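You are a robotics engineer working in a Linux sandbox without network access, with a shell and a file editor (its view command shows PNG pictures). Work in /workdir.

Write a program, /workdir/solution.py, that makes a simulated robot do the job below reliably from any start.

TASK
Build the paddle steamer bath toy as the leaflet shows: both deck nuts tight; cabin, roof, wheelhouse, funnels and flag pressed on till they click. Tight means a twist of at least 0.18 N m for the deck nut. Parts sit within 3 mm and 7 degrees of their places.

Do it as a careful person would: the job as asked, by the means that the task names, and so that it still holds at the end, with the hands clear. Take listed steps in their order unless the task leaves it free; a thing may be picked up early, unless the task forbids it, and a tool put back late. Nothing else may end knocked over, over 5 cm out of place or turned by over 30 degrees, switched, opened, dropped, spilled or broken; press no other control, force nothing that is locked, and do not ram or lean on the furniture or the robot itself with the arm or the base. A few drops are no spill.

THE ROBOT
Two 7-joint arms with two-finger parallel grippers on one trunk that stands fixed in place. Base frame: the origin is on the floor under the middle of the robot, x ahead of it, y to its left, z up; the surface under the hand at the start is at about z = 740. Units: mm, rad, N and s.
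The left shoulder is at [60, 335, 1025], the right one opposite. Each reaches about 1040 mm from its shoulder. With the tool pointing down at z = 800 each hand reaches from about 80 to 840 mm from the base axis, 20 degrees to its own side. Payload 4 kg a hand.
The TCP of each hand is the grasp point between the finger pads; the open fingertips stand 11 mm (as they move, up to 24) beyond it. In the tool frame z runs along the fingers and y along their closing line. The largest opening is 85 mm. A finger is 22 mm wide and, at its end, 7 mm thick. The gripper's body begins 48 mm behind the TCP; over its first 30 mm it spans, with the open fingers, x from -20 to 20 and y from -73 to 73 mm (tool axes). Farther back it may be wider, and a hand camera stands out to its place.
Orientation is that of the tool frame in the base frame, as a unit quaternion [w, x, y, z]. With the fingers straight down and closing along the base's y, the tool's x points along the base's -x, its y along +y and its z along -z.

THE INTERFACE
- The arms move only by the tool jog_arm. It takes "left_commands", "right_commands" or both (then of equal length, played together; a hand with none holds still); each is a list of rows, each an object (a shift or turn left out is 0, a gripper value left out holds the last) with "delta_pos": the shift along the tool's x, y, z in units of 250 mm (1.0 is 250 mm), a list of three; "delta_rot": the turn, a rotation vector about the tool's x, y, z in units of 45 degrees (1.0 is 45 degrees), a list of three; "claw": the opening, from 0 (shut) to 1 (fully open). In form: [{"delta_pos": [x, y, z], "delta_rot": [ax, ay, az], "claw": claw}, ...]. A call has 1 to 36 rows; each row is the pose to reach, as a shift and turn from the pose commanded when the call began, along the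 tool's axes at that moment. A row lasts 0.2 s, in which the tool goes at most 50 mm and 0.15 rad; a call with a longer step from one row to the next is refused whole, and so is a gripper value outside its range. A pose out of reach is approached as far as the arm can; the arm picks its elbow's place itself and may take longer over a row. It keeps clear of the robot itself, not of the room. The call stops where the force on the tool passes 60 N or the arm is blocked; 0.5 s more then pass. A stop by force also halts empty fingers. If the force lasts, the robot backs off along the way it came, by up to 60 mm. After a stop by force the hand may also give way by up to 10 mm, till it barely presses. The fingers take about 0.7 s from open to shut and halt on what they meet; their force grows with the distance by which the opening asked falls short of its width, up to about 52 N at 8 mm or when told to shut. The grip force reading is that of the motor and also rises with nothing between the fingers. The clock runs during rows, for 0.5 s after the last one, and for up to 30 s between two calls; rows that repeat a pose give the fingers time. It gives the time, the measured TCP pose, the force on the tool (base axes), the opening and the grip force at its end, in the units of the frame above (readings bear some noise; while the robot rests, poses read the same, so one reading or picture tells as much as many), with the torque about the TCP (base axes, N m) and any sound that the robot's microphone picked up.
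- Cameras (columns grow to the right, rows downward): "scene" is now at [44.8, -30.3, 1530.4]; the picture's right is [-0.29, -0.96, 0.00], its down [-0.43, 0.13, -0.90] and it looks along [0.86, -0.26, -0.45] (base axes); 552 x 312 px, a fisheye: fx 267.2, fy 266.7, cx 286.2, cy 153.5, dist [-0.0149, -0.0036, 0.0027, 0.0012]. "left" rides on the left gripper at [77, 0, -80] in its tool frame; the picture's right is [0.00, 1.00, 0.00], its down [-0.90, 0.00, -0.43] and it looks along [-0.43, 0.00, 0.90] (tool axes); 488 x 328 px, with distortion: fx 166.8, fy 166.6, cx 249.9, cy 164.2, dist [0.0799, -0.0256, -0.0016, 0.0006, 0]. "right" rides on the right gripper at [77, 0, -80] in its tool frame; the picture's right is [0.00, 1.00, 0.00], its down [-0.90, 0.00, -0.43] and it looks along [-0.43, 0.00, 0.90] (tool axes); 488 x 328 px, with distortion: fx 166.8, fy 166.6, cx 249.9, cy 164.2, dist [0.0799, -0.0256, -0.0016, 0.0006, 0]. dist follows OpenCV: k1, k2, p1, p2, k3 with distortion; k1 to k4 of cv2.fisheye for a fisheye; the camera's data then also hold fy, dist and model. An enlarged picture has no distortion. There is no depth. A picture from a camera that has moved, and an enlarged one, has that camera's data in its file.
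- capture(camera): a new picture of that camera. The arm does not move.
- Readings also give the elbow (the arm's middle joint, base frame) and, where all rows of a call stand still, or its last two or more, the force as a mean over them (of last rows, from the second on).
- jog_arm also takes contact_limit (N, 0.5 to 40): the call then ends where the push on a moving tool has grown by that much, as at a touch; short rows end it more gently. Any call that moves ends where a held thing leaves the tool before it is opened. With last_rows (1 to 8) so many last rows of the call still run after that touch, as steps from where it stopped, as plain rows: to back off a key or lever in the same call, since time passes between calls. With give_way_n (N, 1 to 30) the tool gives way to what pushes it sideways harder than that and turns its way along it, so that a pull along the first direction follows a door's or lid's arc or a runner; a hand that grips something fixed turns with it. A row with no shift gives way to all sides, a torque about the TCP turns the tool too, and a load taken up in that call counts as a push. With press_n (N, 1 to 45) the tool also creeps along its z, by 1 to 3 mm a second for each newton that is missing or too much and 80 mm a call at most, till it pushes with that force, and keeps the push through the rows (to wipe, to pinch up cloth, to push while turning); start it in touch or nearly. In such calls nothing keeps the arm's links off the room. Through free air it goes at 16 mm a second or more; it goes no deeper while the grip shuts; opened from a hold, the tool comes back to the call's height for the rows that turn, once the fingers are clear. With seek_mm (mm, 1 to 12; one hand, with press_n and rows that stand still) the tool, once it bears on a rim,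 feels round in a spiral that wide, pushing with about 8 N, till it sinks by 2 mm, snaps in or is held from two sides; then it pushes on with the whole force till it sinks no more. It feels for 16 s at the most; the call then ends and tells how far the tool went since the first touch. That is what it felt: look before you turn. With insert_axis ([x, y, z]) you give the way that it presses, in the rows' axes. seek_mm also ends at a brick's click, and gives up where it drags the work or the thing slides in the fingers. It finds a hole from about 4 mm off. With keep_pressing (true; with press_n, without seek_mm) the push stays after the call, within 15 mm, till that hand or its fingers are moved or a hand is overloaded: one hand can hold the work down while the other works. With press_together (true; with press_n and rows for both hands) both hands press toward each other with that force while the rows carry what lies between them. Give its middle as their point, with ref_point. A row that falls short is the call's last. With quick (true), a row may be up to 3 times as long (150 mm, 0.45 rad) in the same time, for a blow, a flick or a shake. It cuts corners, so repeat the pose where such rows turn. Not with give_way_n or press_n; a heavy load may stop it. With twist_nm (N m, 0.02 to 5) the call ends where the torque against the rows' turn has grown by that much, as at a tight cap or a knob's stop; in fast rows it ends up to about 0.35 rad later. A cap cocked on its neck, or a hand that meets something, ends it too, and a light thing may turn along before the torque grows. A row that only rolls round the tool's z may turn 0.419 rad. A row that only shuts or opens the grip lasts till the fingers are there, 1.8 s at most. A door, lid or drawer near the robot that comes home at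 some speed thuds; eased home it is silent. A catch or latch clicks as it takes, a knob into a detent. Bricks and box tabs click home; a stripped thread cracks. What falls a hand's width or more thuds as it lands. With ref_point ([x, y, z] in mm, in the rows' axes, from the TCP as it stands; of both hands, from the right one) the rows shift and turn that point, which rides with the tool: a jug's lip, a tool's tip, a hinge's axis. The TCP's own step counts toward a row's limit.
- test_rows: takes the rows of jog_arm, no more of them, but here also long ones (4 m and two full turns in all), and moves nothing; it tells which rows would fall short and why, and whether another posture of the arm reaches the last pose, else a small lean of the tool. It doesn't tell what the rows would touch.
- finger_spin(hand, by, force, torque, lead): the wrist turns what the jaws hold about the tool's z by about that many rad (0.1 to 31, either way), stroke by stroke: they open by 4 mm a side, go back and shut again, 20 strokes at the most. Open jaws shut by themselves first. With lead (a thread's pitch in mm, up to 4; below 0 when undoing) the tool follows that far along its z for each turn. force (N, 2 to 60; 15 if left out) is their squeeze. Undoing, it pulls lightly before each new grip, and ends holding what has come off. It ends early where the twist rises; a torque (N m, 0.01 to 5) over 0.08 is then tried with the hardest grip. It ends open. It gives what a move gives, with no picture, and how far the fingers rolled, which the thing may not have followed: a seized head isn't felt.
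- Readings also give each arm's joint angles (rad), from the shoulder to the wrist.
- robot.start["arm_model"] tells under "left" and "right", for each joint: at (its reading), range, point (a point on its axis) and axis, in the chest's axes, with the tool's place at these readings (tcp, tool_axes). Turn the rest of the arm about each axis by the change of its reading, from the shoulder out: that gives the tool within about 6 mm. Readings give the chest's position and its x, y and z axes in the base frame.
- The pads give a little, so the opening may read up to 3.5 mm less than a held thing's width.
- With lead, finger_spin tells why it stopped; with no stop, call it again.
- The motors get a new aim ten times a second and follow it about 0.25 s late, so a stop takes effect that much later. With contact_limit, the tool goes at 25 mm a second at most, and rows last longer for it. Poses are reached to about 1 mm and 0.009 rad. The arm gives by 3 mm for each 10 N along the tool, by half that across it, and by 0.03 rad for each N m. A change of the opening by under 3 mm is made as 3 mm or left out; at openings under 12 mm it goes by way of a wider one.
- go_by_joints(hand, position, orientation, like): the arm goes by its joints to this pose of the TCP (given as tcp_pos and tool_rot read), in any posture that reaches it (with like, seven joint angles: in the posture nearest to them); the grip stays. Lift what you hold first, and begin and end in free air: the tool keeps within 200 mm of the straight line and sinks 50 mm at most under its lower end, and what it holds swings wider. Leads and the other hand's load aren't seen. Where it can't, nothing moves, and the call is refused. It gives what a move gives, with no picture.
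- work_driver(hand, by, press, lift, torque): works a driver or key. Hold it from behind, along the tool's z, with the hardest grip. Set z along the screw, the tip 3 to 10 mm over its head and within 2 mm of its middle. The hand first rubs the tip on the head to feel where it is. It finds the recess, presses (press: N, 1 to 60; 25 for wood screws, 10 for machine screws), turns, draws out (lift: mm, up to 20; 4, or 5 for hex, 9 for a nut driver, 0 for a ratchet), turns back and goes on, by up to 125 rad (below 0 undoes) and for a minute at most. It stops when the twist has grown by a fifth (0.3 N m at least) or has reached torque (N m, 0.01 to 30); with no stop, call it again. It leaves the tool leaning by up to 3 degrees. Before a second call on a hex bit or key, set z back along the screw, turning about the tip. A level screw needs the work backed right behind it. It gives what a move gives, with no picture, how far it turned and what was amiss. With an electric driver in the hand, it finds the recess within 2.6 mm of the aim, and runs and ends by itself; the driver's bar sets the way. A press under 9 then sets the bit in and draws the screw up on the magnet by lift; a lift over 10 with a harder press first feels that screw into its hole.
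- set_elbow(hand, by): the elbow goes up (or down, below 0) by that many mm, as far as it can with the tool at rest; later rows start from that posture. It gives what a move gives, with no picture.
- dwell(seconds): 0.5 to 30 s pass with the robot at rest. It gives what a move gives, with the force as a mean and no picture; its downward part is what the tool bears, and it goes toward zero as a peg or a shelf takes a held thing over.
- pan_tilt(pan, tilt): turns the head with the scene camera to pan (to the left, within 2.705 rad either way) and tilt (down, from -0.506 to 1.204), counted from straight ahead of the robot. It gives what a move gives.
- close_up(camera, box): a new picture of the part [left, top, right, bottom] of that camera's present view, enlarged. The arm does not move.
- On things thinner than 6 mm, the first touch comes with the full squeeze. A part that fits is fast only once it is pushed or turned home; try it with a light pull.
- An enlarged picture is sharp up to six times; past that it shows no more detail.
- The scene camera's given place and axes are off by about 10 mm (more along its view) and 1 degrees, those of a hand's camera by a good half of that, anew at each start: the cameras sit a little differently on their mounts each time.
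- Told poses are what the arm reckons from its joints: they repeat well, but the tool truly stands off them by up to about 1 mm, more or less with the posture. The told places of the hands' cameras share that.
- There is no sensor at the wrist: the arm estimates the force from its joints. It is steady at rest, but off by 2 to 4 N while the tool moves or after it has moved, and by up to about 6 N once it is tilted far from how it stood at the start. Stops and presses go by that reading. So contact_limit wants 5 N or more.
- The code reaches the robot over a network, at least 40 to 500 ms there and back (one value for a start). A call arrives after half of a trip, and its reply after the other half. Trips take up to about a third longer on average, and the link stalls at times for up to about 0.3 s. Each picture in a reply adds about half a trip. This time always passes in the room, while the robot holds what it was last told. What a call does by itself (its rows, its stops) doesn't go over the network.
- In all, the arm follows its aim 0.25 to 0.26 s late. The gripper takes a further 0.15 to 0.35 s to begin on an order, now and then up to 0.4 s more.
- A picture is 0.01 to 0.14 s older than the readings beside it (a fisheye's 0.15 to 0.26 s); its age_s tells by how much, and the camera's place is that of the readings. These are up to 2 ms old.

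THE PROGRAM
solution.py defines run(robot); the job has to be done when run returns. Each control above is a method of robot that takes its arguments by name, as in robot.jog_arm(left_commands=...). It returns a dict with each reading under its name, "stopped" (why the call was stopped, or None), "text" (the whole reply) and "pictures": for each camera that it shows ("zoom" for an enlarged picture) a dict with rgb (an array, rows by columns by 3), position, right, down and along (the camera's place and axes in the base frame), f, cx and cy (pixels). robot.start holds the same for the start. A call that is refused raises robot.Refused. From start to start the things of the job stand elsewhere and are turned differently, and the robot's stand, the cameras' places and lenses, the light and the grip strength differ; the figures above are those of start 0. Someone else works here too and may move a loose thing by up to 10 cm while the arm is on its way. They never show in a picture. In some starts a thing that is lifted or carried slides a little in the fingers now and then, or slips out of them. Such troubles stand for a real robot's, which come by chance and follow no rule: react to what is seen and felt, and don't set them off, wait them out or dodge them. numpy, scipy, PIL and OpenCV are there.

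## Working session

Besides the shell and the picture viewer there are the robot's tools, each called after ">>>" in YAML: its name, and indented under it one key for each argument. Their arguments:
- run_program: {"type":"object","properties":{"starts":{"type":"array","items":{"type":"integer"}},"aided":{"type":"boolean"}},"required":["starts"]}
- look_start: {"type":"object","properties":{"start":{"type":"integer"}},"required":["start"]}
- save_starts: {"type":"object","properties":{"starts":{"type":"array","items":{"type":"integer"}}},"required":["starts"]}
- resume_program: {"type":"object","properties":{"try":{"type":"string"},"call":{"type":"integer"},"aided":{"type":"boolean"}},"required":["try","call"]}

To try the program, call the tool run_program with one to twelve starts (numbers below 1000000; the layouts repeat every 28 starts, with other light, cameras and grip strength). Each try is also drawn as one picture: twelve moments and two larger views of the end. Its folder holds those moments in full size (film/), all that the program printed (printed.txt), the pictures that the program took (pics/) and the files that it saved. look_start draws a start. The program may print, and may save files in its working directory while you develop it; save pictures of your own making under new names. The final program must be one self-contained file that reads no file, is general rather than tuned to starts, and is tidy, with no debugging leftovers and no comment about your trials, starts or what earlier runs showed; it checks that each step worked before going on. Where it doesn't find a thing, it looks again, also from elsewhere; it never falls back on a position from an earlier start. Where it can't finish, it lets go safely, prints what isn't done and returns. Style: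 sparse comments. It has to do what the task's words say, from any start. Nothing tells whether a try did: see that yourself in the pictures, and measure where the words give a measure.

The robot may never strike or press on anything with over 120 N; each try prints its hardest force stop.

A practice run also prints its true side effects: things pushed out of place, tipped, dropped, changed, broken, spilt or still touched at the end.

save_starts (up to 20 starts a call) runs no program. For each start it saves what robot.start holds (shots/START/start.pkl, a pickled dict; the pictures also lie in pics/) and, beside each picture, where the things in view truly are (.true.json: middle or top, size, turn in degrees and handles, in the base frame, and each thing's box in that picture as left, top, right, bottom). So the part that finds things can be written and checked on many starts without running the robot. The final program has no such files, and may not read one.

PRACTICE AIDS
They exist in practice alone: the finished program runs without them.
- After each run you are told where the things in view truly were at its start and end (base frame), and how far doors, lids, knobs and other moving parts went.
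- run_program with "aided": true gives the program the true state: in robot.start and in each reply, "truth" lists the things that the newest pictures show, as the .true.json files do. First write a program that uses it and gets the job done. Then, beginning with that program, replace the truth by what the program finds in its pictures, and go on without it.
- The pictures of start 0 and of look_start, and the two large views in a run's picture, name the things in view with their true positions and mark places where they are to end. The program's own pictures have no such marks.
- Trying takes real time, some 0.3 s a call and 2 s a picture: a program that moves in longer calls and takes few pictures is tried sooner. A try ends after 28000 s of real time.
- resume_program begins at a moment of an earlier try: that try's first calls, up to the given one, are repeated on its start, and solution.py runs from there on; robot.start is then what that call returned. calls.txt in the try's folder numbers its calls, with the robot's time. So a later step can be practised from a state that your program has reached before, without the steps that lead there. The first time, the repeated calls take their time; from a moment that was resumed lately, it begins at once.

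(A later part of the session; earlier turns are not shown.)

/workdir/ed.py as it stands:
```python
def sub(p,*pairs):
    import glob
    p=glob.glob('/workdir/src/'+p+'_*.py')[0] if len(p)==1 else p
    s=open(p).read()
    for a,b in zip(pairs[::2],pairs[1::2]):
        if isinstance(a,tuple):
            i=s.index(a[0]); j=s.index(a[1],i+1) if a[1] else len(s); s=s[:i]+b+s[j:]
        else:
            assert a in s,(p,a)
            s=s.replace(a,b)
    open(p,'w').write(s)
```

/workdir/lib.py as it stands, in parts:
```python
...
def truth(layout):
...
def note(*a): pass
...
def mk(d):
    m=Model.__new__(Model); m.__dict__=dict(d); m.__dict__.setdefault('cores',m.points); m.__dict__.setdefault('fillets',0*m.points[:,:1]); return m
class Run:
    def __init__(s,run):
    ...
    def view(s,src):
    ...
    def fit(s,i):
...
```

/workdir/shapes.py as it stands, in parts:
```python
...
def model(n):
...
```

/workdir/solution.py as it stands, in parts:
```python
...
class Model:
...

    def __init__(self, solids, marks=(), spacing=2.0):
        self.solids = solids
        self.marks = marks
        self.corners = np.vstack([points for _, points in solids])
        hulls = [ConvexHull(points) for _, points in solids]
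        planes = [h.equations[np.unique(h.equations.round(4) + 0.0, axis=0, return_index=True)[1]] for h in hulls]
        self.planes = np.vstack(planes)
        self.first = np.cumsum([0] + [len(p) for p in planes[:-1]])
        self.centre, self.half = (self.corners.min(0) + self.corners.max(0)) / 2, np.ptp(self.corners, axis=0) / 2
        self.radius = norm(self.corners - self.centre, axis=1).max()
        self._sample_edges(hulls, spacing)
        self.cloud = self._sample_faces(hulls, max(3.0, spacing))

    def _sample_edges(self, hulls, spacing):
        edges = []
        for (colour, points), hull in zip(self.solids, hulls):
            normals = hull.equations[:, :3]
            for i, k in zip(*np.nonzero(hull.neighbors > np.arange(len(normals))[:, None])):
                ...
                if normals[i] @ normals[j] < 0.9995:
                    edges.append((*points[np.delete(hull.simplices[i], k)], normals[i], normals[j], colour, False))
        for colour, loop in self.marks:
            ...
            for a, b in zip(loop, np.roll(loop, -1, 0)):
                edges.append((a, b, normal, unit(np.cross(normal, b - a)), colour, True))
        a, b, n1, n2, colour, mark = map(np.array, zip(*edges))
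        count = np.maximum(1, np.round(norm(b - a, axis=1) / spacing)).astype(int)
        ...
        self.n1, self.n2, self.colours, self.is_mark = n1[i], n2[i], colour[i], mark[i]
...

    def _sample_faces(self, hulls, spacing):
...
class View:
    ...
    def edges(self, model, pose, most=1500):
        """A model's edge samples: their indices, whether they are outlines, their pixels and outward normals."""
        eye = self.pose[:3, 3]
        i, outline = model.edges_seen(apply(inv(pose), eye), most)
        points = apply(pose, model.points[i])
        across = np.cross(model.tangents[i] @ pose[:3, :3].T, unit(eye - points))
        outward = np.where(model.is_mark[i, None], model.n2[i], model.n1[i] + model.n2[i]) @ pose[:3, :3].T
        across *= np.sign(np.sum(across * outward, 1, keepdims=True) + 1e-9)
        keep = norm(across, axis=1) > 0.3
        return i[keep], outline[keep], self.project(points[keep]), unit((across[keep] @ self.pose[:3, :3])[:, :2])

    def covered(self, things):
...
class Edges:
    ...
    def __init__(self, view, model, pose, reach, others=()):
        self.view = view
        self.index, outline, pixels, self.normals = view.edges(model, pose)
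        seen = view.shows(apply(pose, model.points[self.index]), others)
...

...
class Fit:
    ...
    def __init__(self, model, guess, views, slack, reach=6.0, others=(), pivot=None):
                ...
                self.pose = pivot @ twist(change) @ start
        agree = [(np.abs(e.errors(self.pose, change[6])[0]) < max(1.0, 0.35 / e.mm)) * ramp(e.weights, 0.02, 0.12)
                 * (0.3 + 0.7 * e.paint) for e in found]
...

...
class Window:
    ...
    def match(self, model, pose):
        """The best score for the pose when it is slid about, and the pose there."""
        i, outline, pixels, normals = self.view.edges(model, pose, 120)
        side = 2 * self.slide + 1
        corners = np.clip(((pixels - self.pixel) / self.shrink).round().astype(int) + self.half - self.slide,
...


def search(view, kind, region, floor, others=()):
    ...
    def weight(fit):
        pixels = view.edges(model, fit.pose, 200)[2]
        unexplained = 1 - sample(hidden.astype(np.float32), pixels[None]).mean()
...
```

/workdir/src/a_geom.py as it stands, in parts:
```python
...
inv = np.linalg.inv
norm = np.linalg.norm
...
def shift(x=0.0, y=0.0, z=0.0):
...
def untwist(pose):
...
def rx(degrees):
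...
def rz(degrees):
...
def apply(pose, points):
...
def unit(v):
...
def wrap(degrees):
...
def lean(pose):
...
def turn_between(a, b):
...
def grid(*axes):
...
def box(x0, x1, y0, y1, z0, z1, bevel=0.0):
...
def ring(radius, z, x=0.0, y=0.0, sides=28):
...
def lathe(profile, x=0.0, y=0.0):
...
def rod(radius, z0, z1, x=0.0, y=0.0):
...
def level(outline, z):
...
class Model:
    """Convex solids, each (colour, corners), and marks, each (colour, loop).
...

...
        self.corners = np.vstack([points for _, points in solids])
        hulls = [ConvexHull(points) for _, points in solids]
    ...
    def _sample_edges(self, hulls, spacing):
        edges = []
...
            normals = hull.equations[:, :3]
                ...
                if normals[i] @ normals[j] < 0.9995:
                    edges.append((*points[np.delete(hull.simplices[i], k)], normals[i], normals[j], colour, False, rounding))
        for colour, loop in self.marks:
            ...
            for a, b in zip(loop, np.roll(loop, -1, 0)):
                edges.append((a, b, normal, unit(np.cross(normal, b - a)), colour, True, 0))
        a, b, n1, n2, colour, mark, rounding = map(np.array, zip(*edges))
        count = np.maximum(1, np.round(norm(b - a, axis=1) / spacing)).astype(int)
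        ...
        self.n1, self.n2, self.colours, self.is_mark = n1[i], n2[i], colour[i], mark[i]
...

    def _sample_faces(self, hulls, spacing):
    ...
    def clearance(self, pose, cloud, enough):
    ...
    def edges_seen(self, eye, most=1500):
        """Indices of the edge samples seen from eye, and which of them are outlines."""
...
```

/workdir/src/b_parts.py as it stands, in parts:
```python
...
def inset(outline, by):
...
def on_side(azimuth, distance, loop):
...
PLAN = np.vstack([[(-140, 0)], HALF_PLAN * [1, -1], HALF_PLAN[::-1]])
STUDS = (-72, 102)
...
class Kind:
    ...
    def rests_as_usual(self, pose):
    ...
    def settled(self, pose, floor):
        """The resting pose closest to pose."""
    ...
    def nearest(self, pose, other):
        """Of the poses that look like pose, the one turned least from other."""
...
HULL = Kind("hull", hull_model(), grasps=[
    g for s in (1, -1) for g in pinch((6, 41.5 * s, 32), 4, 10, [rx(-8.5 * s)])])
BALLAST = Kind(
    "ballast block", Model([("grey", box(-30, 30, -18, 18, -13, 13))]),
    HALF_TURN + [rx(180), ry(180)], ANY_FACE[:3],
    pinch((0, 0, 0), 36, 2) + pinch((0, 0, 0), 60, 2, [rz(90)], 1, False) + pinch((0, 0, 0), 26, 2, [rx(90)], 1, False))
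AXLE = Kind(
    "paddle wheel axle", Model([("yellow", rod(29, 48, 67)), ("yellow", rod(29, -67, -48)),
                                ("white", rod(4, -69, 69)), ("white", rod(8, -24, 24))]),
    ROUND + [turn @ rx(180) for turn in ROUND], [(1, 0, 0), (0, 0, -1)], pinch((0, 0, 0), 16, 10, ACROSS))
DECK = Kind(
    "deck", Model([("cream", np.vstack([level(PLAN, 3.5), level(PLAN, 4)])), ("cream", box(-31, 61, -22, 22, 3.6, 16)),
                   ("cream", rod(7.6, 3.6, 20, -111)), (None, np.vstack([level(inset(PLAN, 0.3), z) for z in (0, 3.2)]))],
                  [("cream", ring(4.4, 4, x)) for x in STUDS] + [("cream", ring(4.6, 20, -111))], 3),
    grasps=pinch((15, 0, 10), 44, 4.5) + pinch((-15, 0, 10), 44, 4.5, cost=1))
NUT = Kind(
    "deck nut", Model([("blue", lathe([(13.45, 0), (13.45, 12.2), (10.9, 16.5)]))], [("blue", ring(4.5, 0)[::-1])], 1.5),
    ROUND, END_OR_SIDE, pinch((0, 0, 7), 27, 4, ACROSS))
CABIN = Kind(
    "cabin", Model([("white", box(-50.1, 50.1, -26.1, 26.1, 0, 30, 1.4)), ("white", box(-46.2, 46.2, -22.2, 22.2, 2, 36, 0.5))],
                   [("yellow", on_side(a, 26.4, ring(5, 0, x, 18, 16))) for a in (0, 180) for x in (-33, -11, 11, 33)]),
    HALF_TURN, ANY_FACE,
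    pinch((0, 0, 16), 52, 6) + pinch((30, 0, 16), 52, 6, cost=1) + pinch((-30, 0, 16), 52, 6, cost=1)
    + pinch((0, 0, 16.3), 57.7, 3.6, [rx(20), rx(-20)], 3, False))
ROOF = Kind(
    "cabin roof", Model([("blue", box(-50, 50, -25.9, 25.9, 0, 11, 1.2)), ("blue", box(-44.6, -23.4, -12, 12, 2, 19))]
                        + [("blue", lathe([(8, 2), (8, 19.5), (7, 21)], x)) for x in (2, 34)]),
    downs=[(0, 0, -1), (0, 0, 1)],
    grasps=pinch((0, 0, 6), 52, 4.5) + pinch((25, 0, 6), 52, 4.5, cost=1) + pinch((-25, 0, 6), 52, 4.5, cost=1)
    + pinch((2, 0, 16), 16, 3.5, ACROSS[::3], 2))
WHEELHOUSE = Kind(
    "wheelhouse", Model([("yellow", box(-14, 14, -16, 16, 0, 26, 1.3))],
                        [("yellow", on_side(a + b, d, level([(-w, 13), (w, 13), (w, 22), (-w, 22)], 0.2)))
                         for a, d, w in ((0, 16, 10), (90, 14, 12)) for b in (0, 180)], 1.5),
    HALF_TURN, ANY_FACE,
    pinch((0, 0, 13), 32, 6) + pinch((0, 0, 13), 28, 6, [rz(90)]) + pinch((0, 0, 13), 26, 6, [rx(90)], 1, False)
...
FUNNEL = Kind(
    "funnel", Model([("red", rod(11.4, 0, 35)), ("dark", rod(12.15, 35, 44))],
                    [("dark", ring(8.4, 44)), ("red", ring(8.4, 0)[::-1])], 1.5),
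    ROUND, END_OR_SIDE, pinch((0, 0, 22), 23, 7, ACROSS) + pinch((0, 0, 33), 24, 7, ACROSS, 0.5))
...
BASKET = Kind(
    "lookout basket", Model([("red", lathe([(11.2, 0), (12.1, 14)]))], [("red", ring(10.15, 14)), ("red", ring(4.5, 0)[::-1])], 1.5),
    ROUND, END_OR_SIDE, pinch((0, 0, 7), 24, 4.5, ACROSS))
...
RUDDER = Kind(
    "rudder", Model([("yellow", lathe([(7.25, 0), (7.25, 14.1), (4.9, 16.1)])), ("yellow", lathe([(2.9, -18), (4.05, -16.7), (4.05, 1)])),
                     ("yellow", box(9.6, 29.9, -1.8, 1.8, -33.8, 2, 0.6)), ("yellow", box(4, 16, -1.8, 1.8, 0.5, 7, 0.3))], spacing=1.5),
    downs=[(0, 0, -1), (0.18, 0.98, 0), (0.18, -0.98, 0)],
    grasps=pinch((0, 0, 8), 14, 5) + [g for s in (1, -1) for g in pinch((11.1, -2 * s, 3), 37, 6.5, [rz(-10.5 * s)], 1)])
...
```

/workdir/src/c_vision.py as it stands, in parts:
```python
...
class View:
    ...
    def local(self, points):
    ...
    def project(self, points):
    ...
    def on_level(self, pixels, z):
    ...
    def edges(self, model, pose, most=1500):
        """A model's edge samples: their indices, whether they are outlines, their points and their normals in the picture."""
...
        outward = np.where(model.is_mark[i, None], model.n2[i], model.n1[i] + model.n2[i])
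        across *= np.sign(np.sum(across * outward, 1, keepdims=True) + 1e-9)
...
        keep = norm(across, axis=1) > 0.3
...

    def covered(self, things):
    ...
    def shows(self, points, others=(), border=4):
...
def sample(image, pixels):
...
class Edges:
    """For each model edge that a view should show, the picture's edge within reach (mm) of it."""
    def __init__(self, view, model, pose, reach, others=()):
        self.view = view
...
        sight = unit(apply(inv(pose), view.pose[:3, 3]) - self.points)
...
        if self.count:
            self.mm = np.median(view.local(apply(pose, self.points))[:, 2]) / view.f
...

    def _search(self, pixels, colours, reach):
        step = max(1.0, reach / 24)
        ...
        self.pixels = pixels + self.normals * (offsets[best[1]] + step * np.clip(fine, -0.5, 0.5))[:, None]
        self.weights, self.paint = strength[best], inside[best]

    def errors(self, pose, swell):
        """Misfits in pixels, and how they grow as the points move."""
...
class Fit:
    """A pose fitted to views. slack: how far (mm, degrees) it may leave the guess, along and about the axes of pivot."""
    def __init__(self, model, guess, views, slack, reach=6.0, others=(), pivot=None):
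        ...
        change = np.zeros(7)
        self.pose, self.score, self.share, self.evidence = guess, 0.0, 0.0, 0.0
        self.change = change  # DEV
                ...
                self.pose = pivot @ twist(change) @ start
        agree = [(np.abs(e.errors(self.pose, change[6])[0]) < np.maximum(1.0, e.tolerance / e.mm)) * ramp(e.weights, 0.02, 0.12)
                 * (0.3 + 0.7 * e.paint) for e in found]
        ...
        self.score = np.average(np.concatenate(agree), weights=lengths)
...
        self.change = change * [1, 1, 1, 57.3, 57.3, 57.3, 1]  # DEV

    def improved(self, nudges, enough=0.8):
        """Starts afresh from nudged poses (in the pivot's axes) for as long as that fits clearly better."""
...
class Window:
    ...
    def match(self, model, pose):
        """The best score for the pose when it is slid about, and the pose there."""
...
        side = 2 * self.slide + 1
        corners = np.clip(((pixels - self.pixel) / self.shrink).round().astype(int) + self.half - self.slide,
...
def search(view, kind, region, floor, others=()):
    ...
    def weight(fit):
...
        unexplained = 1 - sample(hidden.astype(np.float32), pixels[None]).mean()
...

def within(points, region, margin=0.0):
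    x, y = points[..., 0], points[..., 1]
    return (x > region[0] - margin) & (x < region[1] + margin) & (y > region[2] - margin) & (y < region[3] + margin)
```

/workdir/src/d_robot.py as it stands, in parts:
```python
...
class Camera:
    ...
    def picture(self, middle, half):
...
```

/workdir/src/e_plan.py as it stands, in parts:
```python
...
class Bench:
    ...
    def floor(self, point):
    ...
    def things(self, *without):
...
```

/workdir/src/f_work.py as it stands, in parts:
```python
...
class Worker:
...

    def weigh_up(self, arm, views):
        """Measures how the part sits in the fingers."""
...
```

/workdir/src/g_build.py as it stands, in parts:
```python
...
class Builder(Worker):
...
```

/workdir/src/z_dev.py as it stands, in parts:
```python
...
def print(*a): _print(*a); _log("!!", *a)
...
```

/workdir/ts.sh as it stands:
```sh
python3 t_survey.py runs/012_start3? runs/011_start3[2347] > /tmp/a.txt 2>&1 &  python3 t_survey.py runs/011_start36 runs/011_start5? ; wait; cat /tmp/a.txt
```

View /workdir/pics/m.png

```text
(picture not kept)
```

```bash
cd /workdir && python3 - <<'EOF'
from ed import sub
sub('a','def __init__(self, solids, marks=(), spacing=2.0):\n        self.solids = solids\n        self.marks = marks\n','def __init__(self, solids, marks=(), spacing=2.0, rounding=0.0):\n        self.solids, self.marks = solids, marks\n        self.rounding = np.broadcast_to(rounding, len(solids))\n',
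'for (colour, points), hull in zip(self.solids, hulls):','for (colour, points), hull, rounding in zip(self.solids, hulls, self.rounding):',
'normals[j], colour, False))','normals[j], colour, False, rounding))','colour, True))','colour, True, 0))',
'a, b, n1, n2, colour, mark = map','a, b, n1, n2, colour, mark, rounding = map',
'''        self.sharp = np.sum(self.n1 * self.n2, 1) < 0.6
''','''        cosines = np.sum(self.n1 * self.n2, 1, keepdims=True)
        self.sharp, self.fillets = cosines[:, 0] < 0.6, rounding[i, None]
        self.cores = self.points - self.fillets * (self.n1 + self.n2) / np.maximum(1 + cosines, 0.5)
''')
sub('c','''        points = apply(pose, model.points[i])
        across = np.cross(model.tangents[i] @ pose[:3, :3].T, unit(eye - points))
        outward = np.where(model.is_mark[i, None], model.n2[i], model.n1[i] + model.n2[i]) @ pose[:3, :3].T
        across *= np.sign(np.sum(across * outward, 1, keepdims=True) + 1e-9)
        keep = norm(across, axis=1) > 0.3
        return i[keep], outline[keep], self.project(points[keep]), unit((across[keep] @ self.pose[:3, :3])[:, :2])
''','''        across = np.cross(model.tangents[i], unit(eye - model.points[i]))
        outward = np.where(model.is_mark[i, None], model.n2[i], model.n1[i] + model.n2[i])
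        across *= np.sign(np.sum(across * outward, 1, keepdims=True) + 1e-9)
        points = model.cores[i] + model.fillets[i] * unit(np.where(outline[:, None], across, outward))
        normals = unit((across @ pose[:3, :3].T @ self.pose[:3, :3])[:, :2])
        keep = norm(across, axis=1) > 0.3
        return i[keep], outline[keep], points[keep], normals[keep]
''','''        eye = self.pose[:3, 3]
        i, outline = model.edges_seen(apply(inv(pose), eye), most)
''','''        eye = apply(inv(pose), self.pose[:3, 3])
        i, outline = model.edges_seen(eye, most)
''','their pixels and outward normals."""','their points and their normals in the picture."""',
('        self.index, outline, pixels, self.normals = view.edges','    def _search'),'''        index, outline, points, normals = view.edges(model, pose)
        seen = view.shows(apply(pose, points), others)
        index, self.outline, self.points, self.normals = index[seen], outline[seen], points[seen], normals[seen]
        self.count, self.share = seen.sum(), seen.sum() / max(len(seen), 1)
        sight = unit(apply(inv(pose), view.pose[:3, 3]) - self.points)
        self.lengths = model.lengths[index] * norm(np.cross(sight, model.tangents[index]), axis=1)
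        self.tolerance = 0.35 + 0.6 * model.fillets[index, 0] * ~self.outline
        if self.count:
            self.mm = np.median(view.local(apply(pose, self.points))[:, 2]) / view.f
            self._search(view.project(apply(pose, self.points)), model.colours[index], max(reach / self.mm, 2.0))

''','max(1.0, 0.35 / e.mm)','np.maximum(1.0, e.tolerance / e.mm)',
'''        i, outline, pixels, normals = self.view.edges(model, pose, 120)
''','''        i, outline, points, normals = self.view.edges(model, pose, 120)
        pixels = self.view.project(apply(pose, points))
''','pixels = view.edges(model, fit.pose, 200)[2]','pixels = view.project(apply(fit.pose, view.edges(model, fit.pose, 200)[2]))')
sub('lib.py',"m.__dict__=d; return m","m.__dict__=dict(d); m.__dict__.setdefault('cores',m.points); m.__dict__.setdefault('fillets',0*m.points[:,:1]); return m")
EOF
cat > pf.py <<'EOF'
from lib import *
def collect(kind,runs,by=('refine','weigh_up'),minscore=.55):
    data={}
    for run in runs:
        r=Run(run)
        for i,f in enumerate(r.fits):
            m=f['model']
            if f['by'] in by and f['score']>minscore and m['solids'][0][0]==kind.paint and abs(m['half']-kind.model.half).max()<1.2:
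                F=r.fit(i)
                for src,v in zip(f['views'],F['views']):
                    key=(run,)+tuple(np.round(untwist(inv(v.pose)@f['pose'])/[8,8,8,.1,.1,.1]))
                    data[key]=[v,f['pose'],F['others']]
    return list(data.values())
def pfit(build,p,data,rounds=4,show=None):
    names=list(p); x=np.array([p[k] for k in names],float); x0=x.copy()
    for it in range(rounds):
        m=build(**dict(zip(names,x))); ms=[build(**dict(zip(names,x+.05*e))) for e in np.eye(len(x))]
        H=np.eye(len(x))*1.; g=(x-x0)*1.; sc=[]
        for d in data:
            v,pose,oth=d; f=Fit(m,pose,[v],(1,1,1,.7,.7,1),1.5,oth); sc.append(f.score); e=Edges(v,m,f.pose,[1.6,1.2,.8,.6,.6,.6][it],oth)
            if not e.count: continue
            r,gr=e.errors(f.pose,0); r=r*e.mm; gr=gr*e.mm; gl=gr@f.pose[:3,:3]; J=[]
            i0,_,p0,n0=v.edges(m,f.pose,10**6)
            for mm in ms:
                i1,_,p1,n1=v.edges(mm,f.pose,10**6); dist,j=KDTree(np.c_[p1,3*n1]).query(np.c_[e.points,3*e.normals]); c=np.sum((p1[j]-e.points)*gl,1)/.05; J.append(np.where(abs(c)<2.5,c,0))
            J=np.array(J).T; P=np.c_[gl,np.cross(e.points-m.centre,gl),e.outline]; s=max(.15,.6*e.mm); w=e.weights/(1+(r/(s*[4,3,2,1.5,1.5,1.5][it]))**2)**2/s**2*min(1,100/e.count)
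            A=P.T@(P*w[:,None])+np.diag(np.array([1,1,1,.012,.012,.02,.08])**-2.); B=J.T@(P*w[:,None]); c0=np.r_[untwist(inv(pose@shift(*m.centre))@f.pose@shift(*m.centre)),0]*np.array([1,1,1,.012,.012,.02,.08])**-2.
            H+=J.T@(J*w[:,None])-B@inv(A)@B.T; g+=J.T@(r*w)-B@inv(A)@(P.T@(r*w)+c0); d.append(f.pose); d[:]=d[:3]
        x=x-np.linalg.solve(H,g); print('  score',np.mean(sc).round(3),len(sc),end='')
    print('\n',' '.join(f'{k}={a:.2f}±{s:.2f}' for k,a,s in zip(names,x,np.sqrt(np.diag(inv(H))))))
    return x
EOF
cat > t2.py <<'EOF'
from pf import *
runs=['013_start35','014_start35','014_start36','014_start38']
jobs=dict(
ballast=(BALLAST,lambda a,c,r:Model([("grey",box(-a,a,-18,18,-c,c))],rounding=r),dict(a=30,c=13,r=1.2)),
deck=(DECK,lambda t,x0,x1,w,h,sr,sh,sx,hr,mr,ins,r:Model([("cream",np.vstack([level(inset(PLAN,ins),t-.5),level(inset(PLAN,ins),t)])),("cream",box(x0,x1,-w,w,t-.4,h)),("cream",rod(sr,t-.4,sh,sx)),(None,np.vstack([level(inset(PLAN,ins+.3),z) for z in(0,t-.8)]))],[("cream",ring(hr,t,x)) for x in STUDS]+[("cream",ring(mr,sh,sx))],3,[0,r,0,0]),dict(t=5,x0=-31,x1=61,w=22.5,h=17,sr=7.6,sh=21,sx=-111,hr=4.4,mr=4.6,ins=0,r=.5)),
roof=(ROOF,lambda w,h,r,x0,x1,bw,bh,br,pr,ph,pc,xa,xb:Model([("blue",box(-50,50,-w,w,0,h)),("blue",box(x0,x1,-bw,bw,2,bh))]+[("blue",lathe([(pr,2),(pr,ph-1.5),(pr-pc,ph)],x)) for x in(xa,xb)],rounding=[r,br,0,0]),dict(w=26,h=11,r=1.5,x0=-44.6,x1=-23.4,bw=12,bh=19,br=.7,pr=8,ph=21,pc=1,xa=2,xb=34)),
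cabin=(CABIN,lambda w,h,r,a,b,r2,px,pz,pr:Model([("white",box(-50,50,-w,w,0,h)),("white",box(-a,a,-b,b,2,36))],[("yellow",on_side(s,w+.3,ring(pr,0,x*px,pz,16))) for s in(0,180) for x in(-3,-1,1,3)],rounding=[r,r2]),dict(w=26,h=30,r=2,a=46.2,b=22.2,r2=.7,px=11,pz=18,pr=5)),
wheelhouse=(WHEELHOUSE,lambda a,h,r,z0,z1,w0,w1:Model([("yellow",box(-a,a,-16,16,0,h))],[("yellow",on_side(s+b,d,level([(-w,z0),(w,z0),(w,z1),(-w,z1)],.2))) for s,d,w in((0,16,w0),(90,a,w1)) for b in(0,180)],1.5,r),dict(a=14,h=26,r=2,z0=13,z1=22,w0=10,w1=12)),
nut=(NUT,lambda a,h,b,H:Model([("blue",lathe([(a,0),(a,h),(b,H)]))],spacing=1.5),dict(a=13.45,h=12.2,b=10.9,H=16.5)),
axle=(AXLE,lambda R,a,b,r,s,l:Model([("yellow",rod(R,a,b)),("yellow",rod(R,-b,-a)),("white",rod(r,-69,69)),("white",rod(s,-l,l))]),dict(R=29,a=48,b=67,r=4,s=8,l=24)),
basket=(BASKET,lambda a,b,h,c:Model([("red",lathe([(a,0),(b,h)]))],[("red",ring(c,h))],1.5),dict(a=11.2,b=12.1,h=14,c=10.15)),
funnel=(FUNNEL,lambda a,b,h,c,d:Model([("red",rod(a,0,h)),("dark",rod(b,h,44))],[("dark",ring(c,44)),("red",ring(d,0)[::-1])],1.5),dict(a=11.4,b=12.15,h=35,c=8.4,d=8.4)),
)
for k in sys.argv[1:]:
    kind,b,p=jobs[k]; print(k,end=''); pfit(b,p,collect(kind,runs))
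EOF
python3 t2.py ballast deck nut axle basket > /tmp/a.txt 2>&1 & python3 t2.py roof cabin wheelhouse funnel; wait; cat /tmp/a.txt; python3 -c "
from lib import *
print({t['name']:t['size'] for k in (7,10) for t in truth(k)})"
```

```text
roof  score 0.86 6  score 0.903 6  score 0.893 6  score 0.912 6
 w=25.99±0.05 h=10.91±0.27 r=1.49±0.39 x0=-44.17±0.34 x1=-22.61±0.27 bw=12.50±0.10 bh=18.67±0.56 br=1.22±0.72 pr=8.05±0.09 ph=21.14±0.42 pc=1.19±0.22 xa=1.83±0.32 xb=34.11±0.42
cabin  score 0.76 16  score 0.747 16  score 0.747 16  score 0.748 16
 w=25.98±0.05 h=29.76±0.21 r=1.58±0.36 a=45.81±0.15 b=22.19±0.07 r2=-0.11±0.35 px=11.00±1.00 pz=18.00±1.00 pr=5.00±1.00
wheelhouse  score 0.828 7  score 0.827 7  score 0.828 7  score 0.828 7
 a=14.03±0.02 h=25.94±0.20 r=2.05±0.16 z0=13.04±0.27 z1=22.07±0.26 w0=9.91±0.07 w1=11.93±0.10
funnel  score 0.726 14  score 0.749 14  score 0.747 14  score 0.745 14
 a=11.44±0.03 b=12.06±0.04 h=34.78±0.05 c=8.33±0.06 d=8.40±1.00
ballast  score 0.673 11  score 0.656 11  score 0.653 11  score 0.652 11
 a=29.89±0.07 c=13.11±0.10 r=0.33±0.22
deck  score 0.734 8  score 0.867 8  score 0.869 8  score 0.87 8
 t=4.25±0.34 x0=-30.47±0.67 x1=62.15±0.34 w=22.32±0.19 h=15.81±0.71 sr=7.58±0.18 sh=19.88±0.50 sx=-110.61±0.73 hr=4.07±0.05 mr=3.61±0.19 ins=-0.27±0.09 r=0.87±0.81
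nut  score 0.848 11  score 0.865 11  score 0.872 11  score 0.872 11
 a=13.46±0.04 h=11.64±0.15 b=10.98±0.03 H=16.11±0.12
axle  score 0.695 13  score 0.764 13  score 0.804 13  score 0.807 13
 R=28.73±0.05 a=46.65±0.07 b=66.94±0.07 r=4.20±0.05 s=8.15±0.05 l=24.06±0.09
basket  score 0.904 8  score 0.976 8  score 0.973 8  score 0.973 8
 a=12.02±0.06 b=12.31±0.04 h=11.75±0.13 c=10.24±0.04
{'steamer hull': [296.0, 90.0, 60.0], 'ballast block': [60.0, 36.0, 26.0], 'paddle wheel axle': [58.0, 138.0, 57.0], 'steamer deck': [280.0, 90.0, 20.0], 'steamer mast': [12.0, 12.0, 98.0], 'lookout basket': [24.0, 23.0, 14.0], 'steamer rudder': [37.0, 14.0, 50.0], 'deck nut': [27.0, 26.0, 17.0], 'steamer cabin': [100.0, 52.0, 36.0], 'cabin roof': [100.0, 52.0, 21.0], 'steamer wheelhouse': [28.0, 32.0, 26.0], 'steamer funnel': [24.0, 22.0, 44.0], 'mast flag': [32.0, 12.0, 22.0], 'grey toy tray': [240.0, 290.0, 11.0], 'green toy tray': [240.0, 290.0, 40.0]}
```

```bash
cd /workdir && python3 - <<'EOF'
from ed import sub
sub('b','Model([("grey", box(-30, 30, -18, 18, -13, 13))])','Model([("grey", box(-30, 30, -18, 18, -13, 13))], rounding=0.8)',
'rod(29, 48, 67)','rod(28.7, 46.8, 67)','rod(29, -67, -48)','rod(28.7, -67, -46.8)','rod(4, -69, 69)','rod(4.1, -69, 69)','rod(8, -24, 24)','rod(8.1, -24, 24)',
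'box(-31, 61, -22, 22, 3.6, 16)','box(-31, 61.4, -22.2, 22.2, 3.6, 16)','[("cream", ring(4.6, 20, -111))], 3),','[("cream", ring(4.4, 20, -111))], 3, (0, 0.8, 0, 0)),',
'(13.45, 12.2), (10.9, 16.5)','(13.45, 12), (11, 16.4)',
'box(-50.1, 50.1, -26.1, 26.1, 0, 30, 1.4)','box(-50, 50, -26, 26, 0, 30)','box(-46.2, 46.2, -22.2, 22.2, 2, 36, 0.5)','box(-46.1, 46.1, -22.2, 22.2, 2, 36)','for x in (-33, -11, 11, 33)]),','for x in (-33, -11, 11, 33)],\n                   rounding=(1.8, 0.3)),',
'box(-50, 50, -25.9, 25.9, 0, 11, 1.2)','box(-50, 50, -26, 26, 0, 11)','box(-44.6, -23.4, -12, 12, 2, 19)','box(-44.1, -22.9, -12.5, 12.5, 2, 19)','for x in (2, 34)]),','for x in (2, 34)], rounding=(1.5, 1, 0, 0)),',
'box(-14, 14, -16, 16, 0, 26, 1.3)','box(-14, 14, -16, 16, 0, 26)','for b in (0, 180)], 1.5),','for b in (0, 180)], 1.5, 2),',
'rod(11.4, 0, 35)), ("dark", rod(12.15, 35, 44))','rod(11.4, 0, 34.8)), ("dark", rod(12.05, 34.8, 44))',
'lathe([(11.2, 0), (12.1, 14)])','lathe([(10, 0), (12, 2.2), (12.15, 14)])','ring(10.15, 14)','ring(10.1, 14)')
sub('a',('def box(x0','def ring'),'''def box(x0, x1, y0, y1, z0, z1):
    return grid((x0, x1), (y0, y1), (z0, z1))


''')
sub('c','return misfit + self.outline * swell / self.mm,','return misfit + self.outline * swell,','edges.outline / edges.mm]','edges.outline]','np.radians(slack[3:]), 0.1]','np.radians(slack[3:]), 0.4]',
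'def search(view, kind, region, floor, others=()):','def search(view, kind, region, floor, others=(), hints=()):',
('    chosen = []\n','    def weight(fit)'),'''    chosen = {True: [], False: []}
    for score, pose in sorted((m for m in matches if m[0] > 0.2), key=lambda m: -m[0]):
        centre, rivals = apply(pose, model.centre), chosen[bool(kind.rests_as_usual(pose))]
        if len(rivals) == 7 or not within(centre, region):
            continue
        new = all(norm(centre - apply(p, model.centre)) > 0.4 * model.radius or turn_between(kind.nearest(pose, p), p) > 25 for p in rivals)
        if new and all(other.clearance(at, apply(pose, model.cloud), 0) > -9 for other, at in others):
            rivals.append(pose)
    fits = [Fit(model, pose, [view], (10, 10, 1, 2, 2, 10), 2.5 * grain, others) for pose in [*hints, *chosen[True], *chosen[False]]]

''')
sub('e','Model(solids, marks, 3))','Model(solids, marks, 3, np.concatenate([kind.model.rounding for kind, _ in self.built])))')
sub('f','bench.top, bench.things(part))\n        note("spot"','bench.top, bench.things(part),\n                     [] if part.pose is None else [part.pose])\n        note("spot"')
EOF
cat > t3.py <<'EOF'
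from lib import *
r=Run('014_start38')
for i in (52,58):
    f=r.fit(i); v=f['views'][0]
    g=search(v,BALLAST,(530,620,160,250),lambda p:744.,f['others']); print(g.score,g.evidence,g.pose[:3,3],lean(g.pose))
    g=Fit(BALLAST.model,shift(572,209,757)@rz(89),[v],(10,10,1,2,2,10),4,f['others']); print('  true',g.score,g.evidence,g.change)
EOF
python3 t3.py; sh ts.sh | grep far; python3 -c "
from lib import *
for k in (7,10,8):
  for t in truth(k):
    if t['name'].split()[-1] in('funnel','flag','rudder','axle','basket'): print(k,t['name'],t['centre'],t['yaw'],t['tilt'])"; grep -E "spot (funnel|flag|rudder)" runs/014_start3?/log.txt | head -14 | cut -c12-
```

```text
art35/log.txt:#24 spot rudder 0.85 0.59 <588.3 -398.4 778.2 r 0.1 2.2 -0.1>
art35/log.txt:#25 spot funnel 0.65 1.00 <652.7 -359.4 756.4 h -165.5 90.6 -25.4>
art35/log.txt:#26 spot funnel 0.62 1.00 <601.9 -206.8 756.5 h -162.1 90.7 -2.0>
art35/log.txt:#28 spot flag 0.42 1.00 <630.8 -161.9 746.6 h 85.9 93.1 -4.8>
art35/log.txt:#288 spot funnel 0.82 0.56 <655.1 -358.3 755.9 h 76.5 90.0 -26.0>
art36/log.txt:#24 spot rudder 0.96 1.00 <692.1 -399.8 750.7 h 136.1 88.5 46.3>
art36/log.txt:#25 spot funnel 0.76 1.00 <734.2 -349.0 756.1 h -153.3 89.9 160.3>
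art36/log.txt:#26 spot funnel 0.68 1.00 <640.6 -217.3 755.8 h -53.1 89.5 -75.3>
art36/log.txt:#28 spot flag 0.56 1.00 <663.6 -350.0 750.8 h 78.6 93.6 -12.1>
art36/log.txt:#260 spot funnel 0.76 1.00 <732.8 -349.2 755.6 h 81.7 89.9 160.5>
art36/log.txt:#287 spot funnel 0.71 1.00 <639.1 -217.2 755.5 h -77.2 89.4 -75.6>
art38/log.txt:#24 spot rudder 0.92 0.98 <594.0 -364.8 750.9 h -117.5 89.7 152.5>
art38/log.txt:#25 spot funnel 0.79 1.00 <635.5 -334.2 744.0 r 0.1 -0.0 -2.3>
art38/log.txt:#26 spot funnel 0.98 1.00 <630.1 -224.5 749.8 h 68.4 84.8 60.8>Traceback (most recent call last):
  File "/workdir/t3.py", line 1, in <module>
    from lib import *
  File "/workdir/lib.py", line 3, in <module>
    for _f in sorted(glob.glob('/workdir/src/[a-y]_*.py')): exec(compile(open(_f).read(),_f,'exec'))
                                                            ~~~~^^^^^^^^^^^^^^^^^^^^^^^^^^^^^^^^^^^^
  File "/workdir/src/b_parts.py", line 181, in <module>
    ("yellow", box(9.6, 29.9, -1.8, 1.8, -33.8, 2, 0.6)), ("yellow", box(4, 16, -1.8, 1.8, 0.5, 7, 0.3))], spacing=1.5),
               ~~~^^^^^^^^^^^^^^^^^^^^^^^^^^^^^^^^^^^^^
TypeError: box() takes 6 positional arguments but 7 were given
Traceback (most recent call last):
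  File "/workdir/t_survey.py", line 1, in <module>
    from lib import *
  File "/workdir/lib.py", line 3, in <module>
    for _f in sorted(glob.glob('/workdir/src/[a-y]_*.py')): exec(compile(open(_f).read(),_f,'exec'))
                                                            ~~~~^^^^^^^^^^^^^^^^^^^^^^^^^^^^^^^^^^^^
  File "/workdir/src/b_parts.py", line 181, in <module>
    ("yellow", box(9.6, 29.9, -1.8, 1.8, -33.8, 2, 0.6)), ("yellow", box(4, 16, -1.8, 1.8, 0.5, 7, 0.3))], spacing=1.5),
               ~~~^^^^^^^^^^^^^^^^^^^^^^^^^^^^^^^^^^^^^
TypeError: box() takes 6 positional arguments but 7 were given
Traceback (most recent call last):
  File "<string>", line 2, in <module>
    from lib import *
  File "/workdir/lib.py", line 3, in <module>
    for _f in sorted(glob.glob('/workdir/src/[a-y]_*.py')): exec(compile(open(_f).read(),_f,'exec'))
                                                            ~~~~^^^^^^^^^^^^^^^^^^^^^^^^^^^^^^^^^^^^
  File "/workdir/src/b_parts.py", line 181, in <module>
    ("yellow", box(9.6, 29.9, -1.8, 1.8, -33.8, 2, 0.6)), ("yellow", box(4, 16, -1.8, 1.8, 0.5, 7, 0.3))], spacing=1.5),
               ~~~^^^^^^^^^^^^^^^^^^^^^^^^^^^^^^^^^^^^^
TypeError: box() takes 6 positional arguments but 7 were given
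```

```bash
cd /workdir && python3 - <<'EOF'
from ed import sub
sub('b','-33.8, 2, 0.6)), ("yellow", box(4, 16, -1.8, 1.8, 0.5, 7, 0.3))], spacing=1.5)','-33.8, 2)), ("yellow", box(4, 16, -1.8, 1.8, 0.5, 7))], (), 1.5, (0, 0, 0.9, 0.4))')
EOF
cat >> lib.py <<'EOF'
class R0: start=dict(pictures=dict(left=0,right=0,scene=0),left_tcp_pos=[250,520,1000],right_tcp_pos=[250,-520,1000],left_tool_rot=[0,0,1,0],right_tool_rot=[0,0,1,0],left_opening=85,right_opening=85)
def true_pose(kind,t):
    R=rz(t['yaw'])@(rx(90) if t['tilt']>45 or kind is AXLE else np.eye(4))
    return shift(*t['centre'])@R@shift(*-kind.model.centre)
def true_bench(k):
    w=Builder(R0); b=w.bench; tr=truth(k); last=lambda n:n.split()[-1]
    for t in tr:
        if 'tray' in t['name']: b.trays['grey' in t['name']].pose=shift(*t['centre'][:2],740)@rz(wrap(2*(t['yaw']+90))/2)
        if 'leaflet' in t['name']: b.leaflet.pose=shift(*t['centre'][:2],740)@rz(t['yaw']+90)@shift(-95)
        if 'hull' in t['name']: b.boat.pose=true_pose(HULL,t)
    mid=b.trays[0].pose[1,3]+320; b.area=np.array([504,1080,mid-586,mid+586])
    if b.leaflet.pose is None: b.leaflet.pose=shift(865,mid,740)
    for t in tr:
        p=next((p for p in b.loose if p.pose is None and last(p.kind.name)==last(t['name'])),None)
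        if p:
            p.pose=true_pose(p.kind,t); s=p.kind.settled(p.pose,b.floor(p.centre))
            if abs(apply(s,p.kind.model.centre)[2]-t['centre'][2])<1.6 and not(p.kind is RUDDER and t['tilt']<45): p.pose=s
    return w
EOF
python3 t3.py; sh ts.sh | grep far; python3 -c "
from lib import *
for k in range(28):
  b=true_bench(k).bench; m=[p.kind.name for p in b.loose+b.trays if p.pose is None]
  if m: print(k,m,end='; ')"
```

```text
0.7024643648892399 79.36092272863438 [572.22 208.22 756.04] 3.6375439568385453
  true 0.6970502015531915 78.52882381062355 [ 0.18 -0.88 -0.78 -3.78  0.1  -0.04  0.1 ]
0.6658466936590013 81.46525225533225 [573.94 208.03 755.68] 1.997001709969002
  true 0.6692690643644553 82.3657031154919 [ 1.97 -0.95 -1.38  0.54  1.9   0.52 -0.54]
   far: [] missing []
   far: [] missing ['ballast block']
   far: [('rudder', [479.0, 75.0, -6.0])] missing ['mast']
   far: [] missing []
   far: [('rudder', [-9.0, 6.0, 18.0]), ('wheelhouse', [5.0, 1.0, -0.0]), ('flag', [6.0, -1.0, 0.0])] missing []
   far: [('cabin', [5.0, -2.0, -4.0]), ('rudder', [483.0, 76.0, -6.0])] missing []
   far: [('mast', [31.0, 836.0, -43.0])] missing []
   far: [('cabin', [3.0, -2.0, -4.0])] missing []
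   far: [('cabin', [5.0, -1.0, -4.0]), ('flag', [10.0, 8.0, 1.0])] missing []
   far: [('cabin', [3.0, -2.0, -4.0])] missing []
   far: [] missing []
0 ['grey tray']; 1 ['grey tray']; Traceback (most recent call last):
  File "<string>", line 4, in <module>
    b=true_bench(k).bench; m=[p.kind.name for p in b.loose+b.trays if p.pose is None]
      ~~~~~~~~~~^^^
  File "/workdir/lib.py", line 52, in true_bench
    mid=b.trays[0].pose[1,3]+320; b.area=np.array([504,1080,mid-586,mid+586])
        ~~~~~~~~~~~~~~~^^^^^
TypeError: 'NoneType' object is not subscriptable
```

```bash
cd /workdir && python3 - <<'EOF'
from ed import sub
sub('c','self.weights, self.paint = strength[best], inside[best]','self.weights, self.paint, self.contrast = strength[best], inside[best], (inside - outside)[best][self.outline]',
'self.pose, self.score, self.share, self.evidence = guess, 0.0, 0.0, 0.0','self.pose, self.score, self.share, self.evidence, self.contrast = guess, 0.0, 0.0, 0.0, 0.0',
'''        self.evidence = (self.score - 0.35) * lengths.sum()
''','''        self.evidence = (self.score - 0.35) * lengths.sum()
        self.contrast = np.concatenate([[0]] + [e.contrast for e in found]).mean()
''',
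('    def weight(fit)','\n\ndef within'),'''    def belief(fit):
        pixels = view.project(apply(fit.pose, view.edges(model, fit.pose, 200)[2]))
        return fit.merit ** 2 * (1.5 - sample(hidden.astype(np.float32), pixels[None]).mean()) * (0.6 + fit.contrast)

    def sight(fit):
        return view.on_level(view.project(apply(fit.pose, model.centre)), height)

    def detail(fit):
        return fit.evidence * (1.25 if kind.rests_as_usual(fit.pose) else 1)

    if not fits:
        return None
    # Belief tells where the thing is. The pose there that explains most edges tells how it rests.
    nudges = [shift(*offset) for offset in ring(3 * grain, 0, sides=6)]
    fits += [fit.improved(nudges) for fit in sorted(fits, key=belief)[-3:]]
    place = sight(max(fits, key=belief))
    return max((fit for fit in fits if norm(sight(fit) - place) < 0.6 * model.radius), key=detail)
''')
sub('lib.py',"    mid=b.trays[0].pose[1,3]+320;","""    if b.trays[0].pose is None: t=[t for t in tr if last(t['name'])=='mast'][0]; b.trays[0].pose=shift(*t['centre'][:2],740)@rz(t['yaw']+90)@shift(-40,88)
    if b.trays[1].pose is None: b.trays[1].pose=shift(682,b.trays[0].pose[1,3]+645,740)
    mid=b.trays[0].pose[1,3]+320;""")
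EOF
sh ts.sh ; python3 -c "
from lib import *
for k in range(28):
  b=true_bench(k).bench; m=[p.kind.name for p in b.loose+b.trays if p.pose is None]
  if m: print(k,m,end='; ')"
```

```text
runs/011_start36 [ 504. 1080. -576.  594.] 15s leafl 0.84|tray 0.95|tray 0.61|deck 0.74|axle 0.79|cabin 0.64|roof 0.79|mast 0.87|block 0.79|rudde 0.81|funne 0.76|funne 0.72|wheel 0.82|flag 0.55|nut 0.96|nut 0.96|baske 0.85
   far: [] missing []
runs/011_start56 [ 504. 1080. -572.  600.] 13s leafl 0.82|tray 0.91|tray 0.81|deck 0.79|axle 0.80|cabin 0.59|roof 0.88|mast 0.73|block 0.40|rudde 0.73|funne 0.78|funne 0.64|wheel 0.76|flag 0.54|nut 0.96|nut 0.96|baske 0.83
   far: [] missing ['ballast block']
runs/011_start57 [ 504. 1080. -524.  652.] 18s leafl 0.75|tray 0.70|tray 0.82|deck 0.70|axle 0.84|cabin 0.65|roof 0.83|mast 0.37|block 0.90|rudde 0.73|funne 0.71|funne 0.67|wheel 0.83|flag 0.60|nut 0.89|nut 0.86|baske 0.81
   far: [] missing ['mast']
runs/011_start58 [ 504. 1080. -576.  596.] 16s leafl 0.82|tray 0.72|tray 0.65|deck 0.50|axle 0.76|cabin 0.62|roof 0.84|mast 0.81|block 0.79|rudde 0.81|funne 0.78|funne 0.81|wheel 0.74|flag 0.63|nut 0.95|nut 0.93|baske 0.78
   far: [] missing []
runs/011_start59 [ 504. 1080. -476.  694.] 14s leafl 0.84|tray 0.82|tray 0.60|deck 0.79|axle 0.83|cabin 0.63|roof 0.86|mast 0.84|block 0.92|rudde 0.80|funne 0.75|funne 0.66|wheel 0.75|flag 0.66|nut 0.95|nut 0.95|baske 0.75
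   far: [('rudder', [-9.0, 6.0, 18.0]), ('wheelhouse', [5.0, 1.0, -0.0]), ('flag', [6.0, -1.0, 0.0])] missing []
runs/012_start35 [ 504. 1080. -576.  598.] 15s leafl 0.79|tray 0.76|tray 0.84|deck 0.80|axle 0.83|cabin 0.64|roof 0.84|mast 0.83|block 0.69|rudde 0.80|funne 0.65|funne 0.63|wheel 0.73|flag 0.42|nut 0.94|nut 0.93|baske 0.79
   far: [('cabin', [5.0, -2.0, -4.0]), ('rudder', [4.0, -3.0, -2.0])] missing []
runs/012_start38 [ 504. 1080. -628.  546.] 17s leafl 0.82|tray 0.72|tray 0.63|deck 0.75|axle 0.78|cabin 0.67|roof 0.77|mast 0.49|block 0.81|rudde 0.84|funne 0.97|funne 0.78|wheel 0.75|flag 0.65|nut 0.94|nut 0.85|baske 0.75
   far: [('mast', [31.0, 836.0, -43.0])] missing []
runs/011_start32 [ 504. 1080. -626.  546.] 19s leafl 0.84|tray 0.77|tray 0.74|deck 0.53|axle 0.78|cabin 0.62|roof 0.78|mast 0.77|block 0.84|rudde 0.93|funne 0.83|funne 0.76|wheel 0.62|flag 0.65|nut 0.95|nut 0.94|baske 0.72
   far: [('cabin', [3.0, -2.0, -4.0])] missing []
runs/011_start33 [ 504. 1080. -476.  698.] 14s leafl 0.84|tray 0.74|tray 0.86|deck 0.77|axle 0.83|cabin 0.63|roof 0.89|mast 0.77|block 0.91|rudde 0.83|funne 0.77|funne 0.66|wheel 0.86|flag 0.51|nut 0.94|nut 0.94|baske 0.84
   far: [('cabin', [5.0, -1.0, -4.0]), ('flag', [10.0, 8.0, 1.0])] missing []
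runs/011_start34 [ 504. 1080. -576.  598.] 15s leafl 0.87|tray 0.79|tray 0.86|deck 0.74|axle 0.82|cabin 0.57|roof 0.80|mast 0.85|block 0.88|rudde 0.78|funne 0.70|funne 0.67|wheel 0.75|flag 0.65|nut 0.95|nut 0.95|baske 0.82
   far: [('cabin', [3.0, -2.0, -4.0])] missing []
runs/011_start37 [ 504. 1080. -624.  548.] 13s leafl 0.84|tray 0.79|tray 0.85|deck 0.79|axle 0.72|cabin 0.55|roof 0.83|mast 0.83|block 0.86|rudde 0.93|funne 0.85|funne 0.74|wheel 0.70|flag 0.75|nut 0.97|nut 0.93|baske 0.81
   far: [] missing []
```

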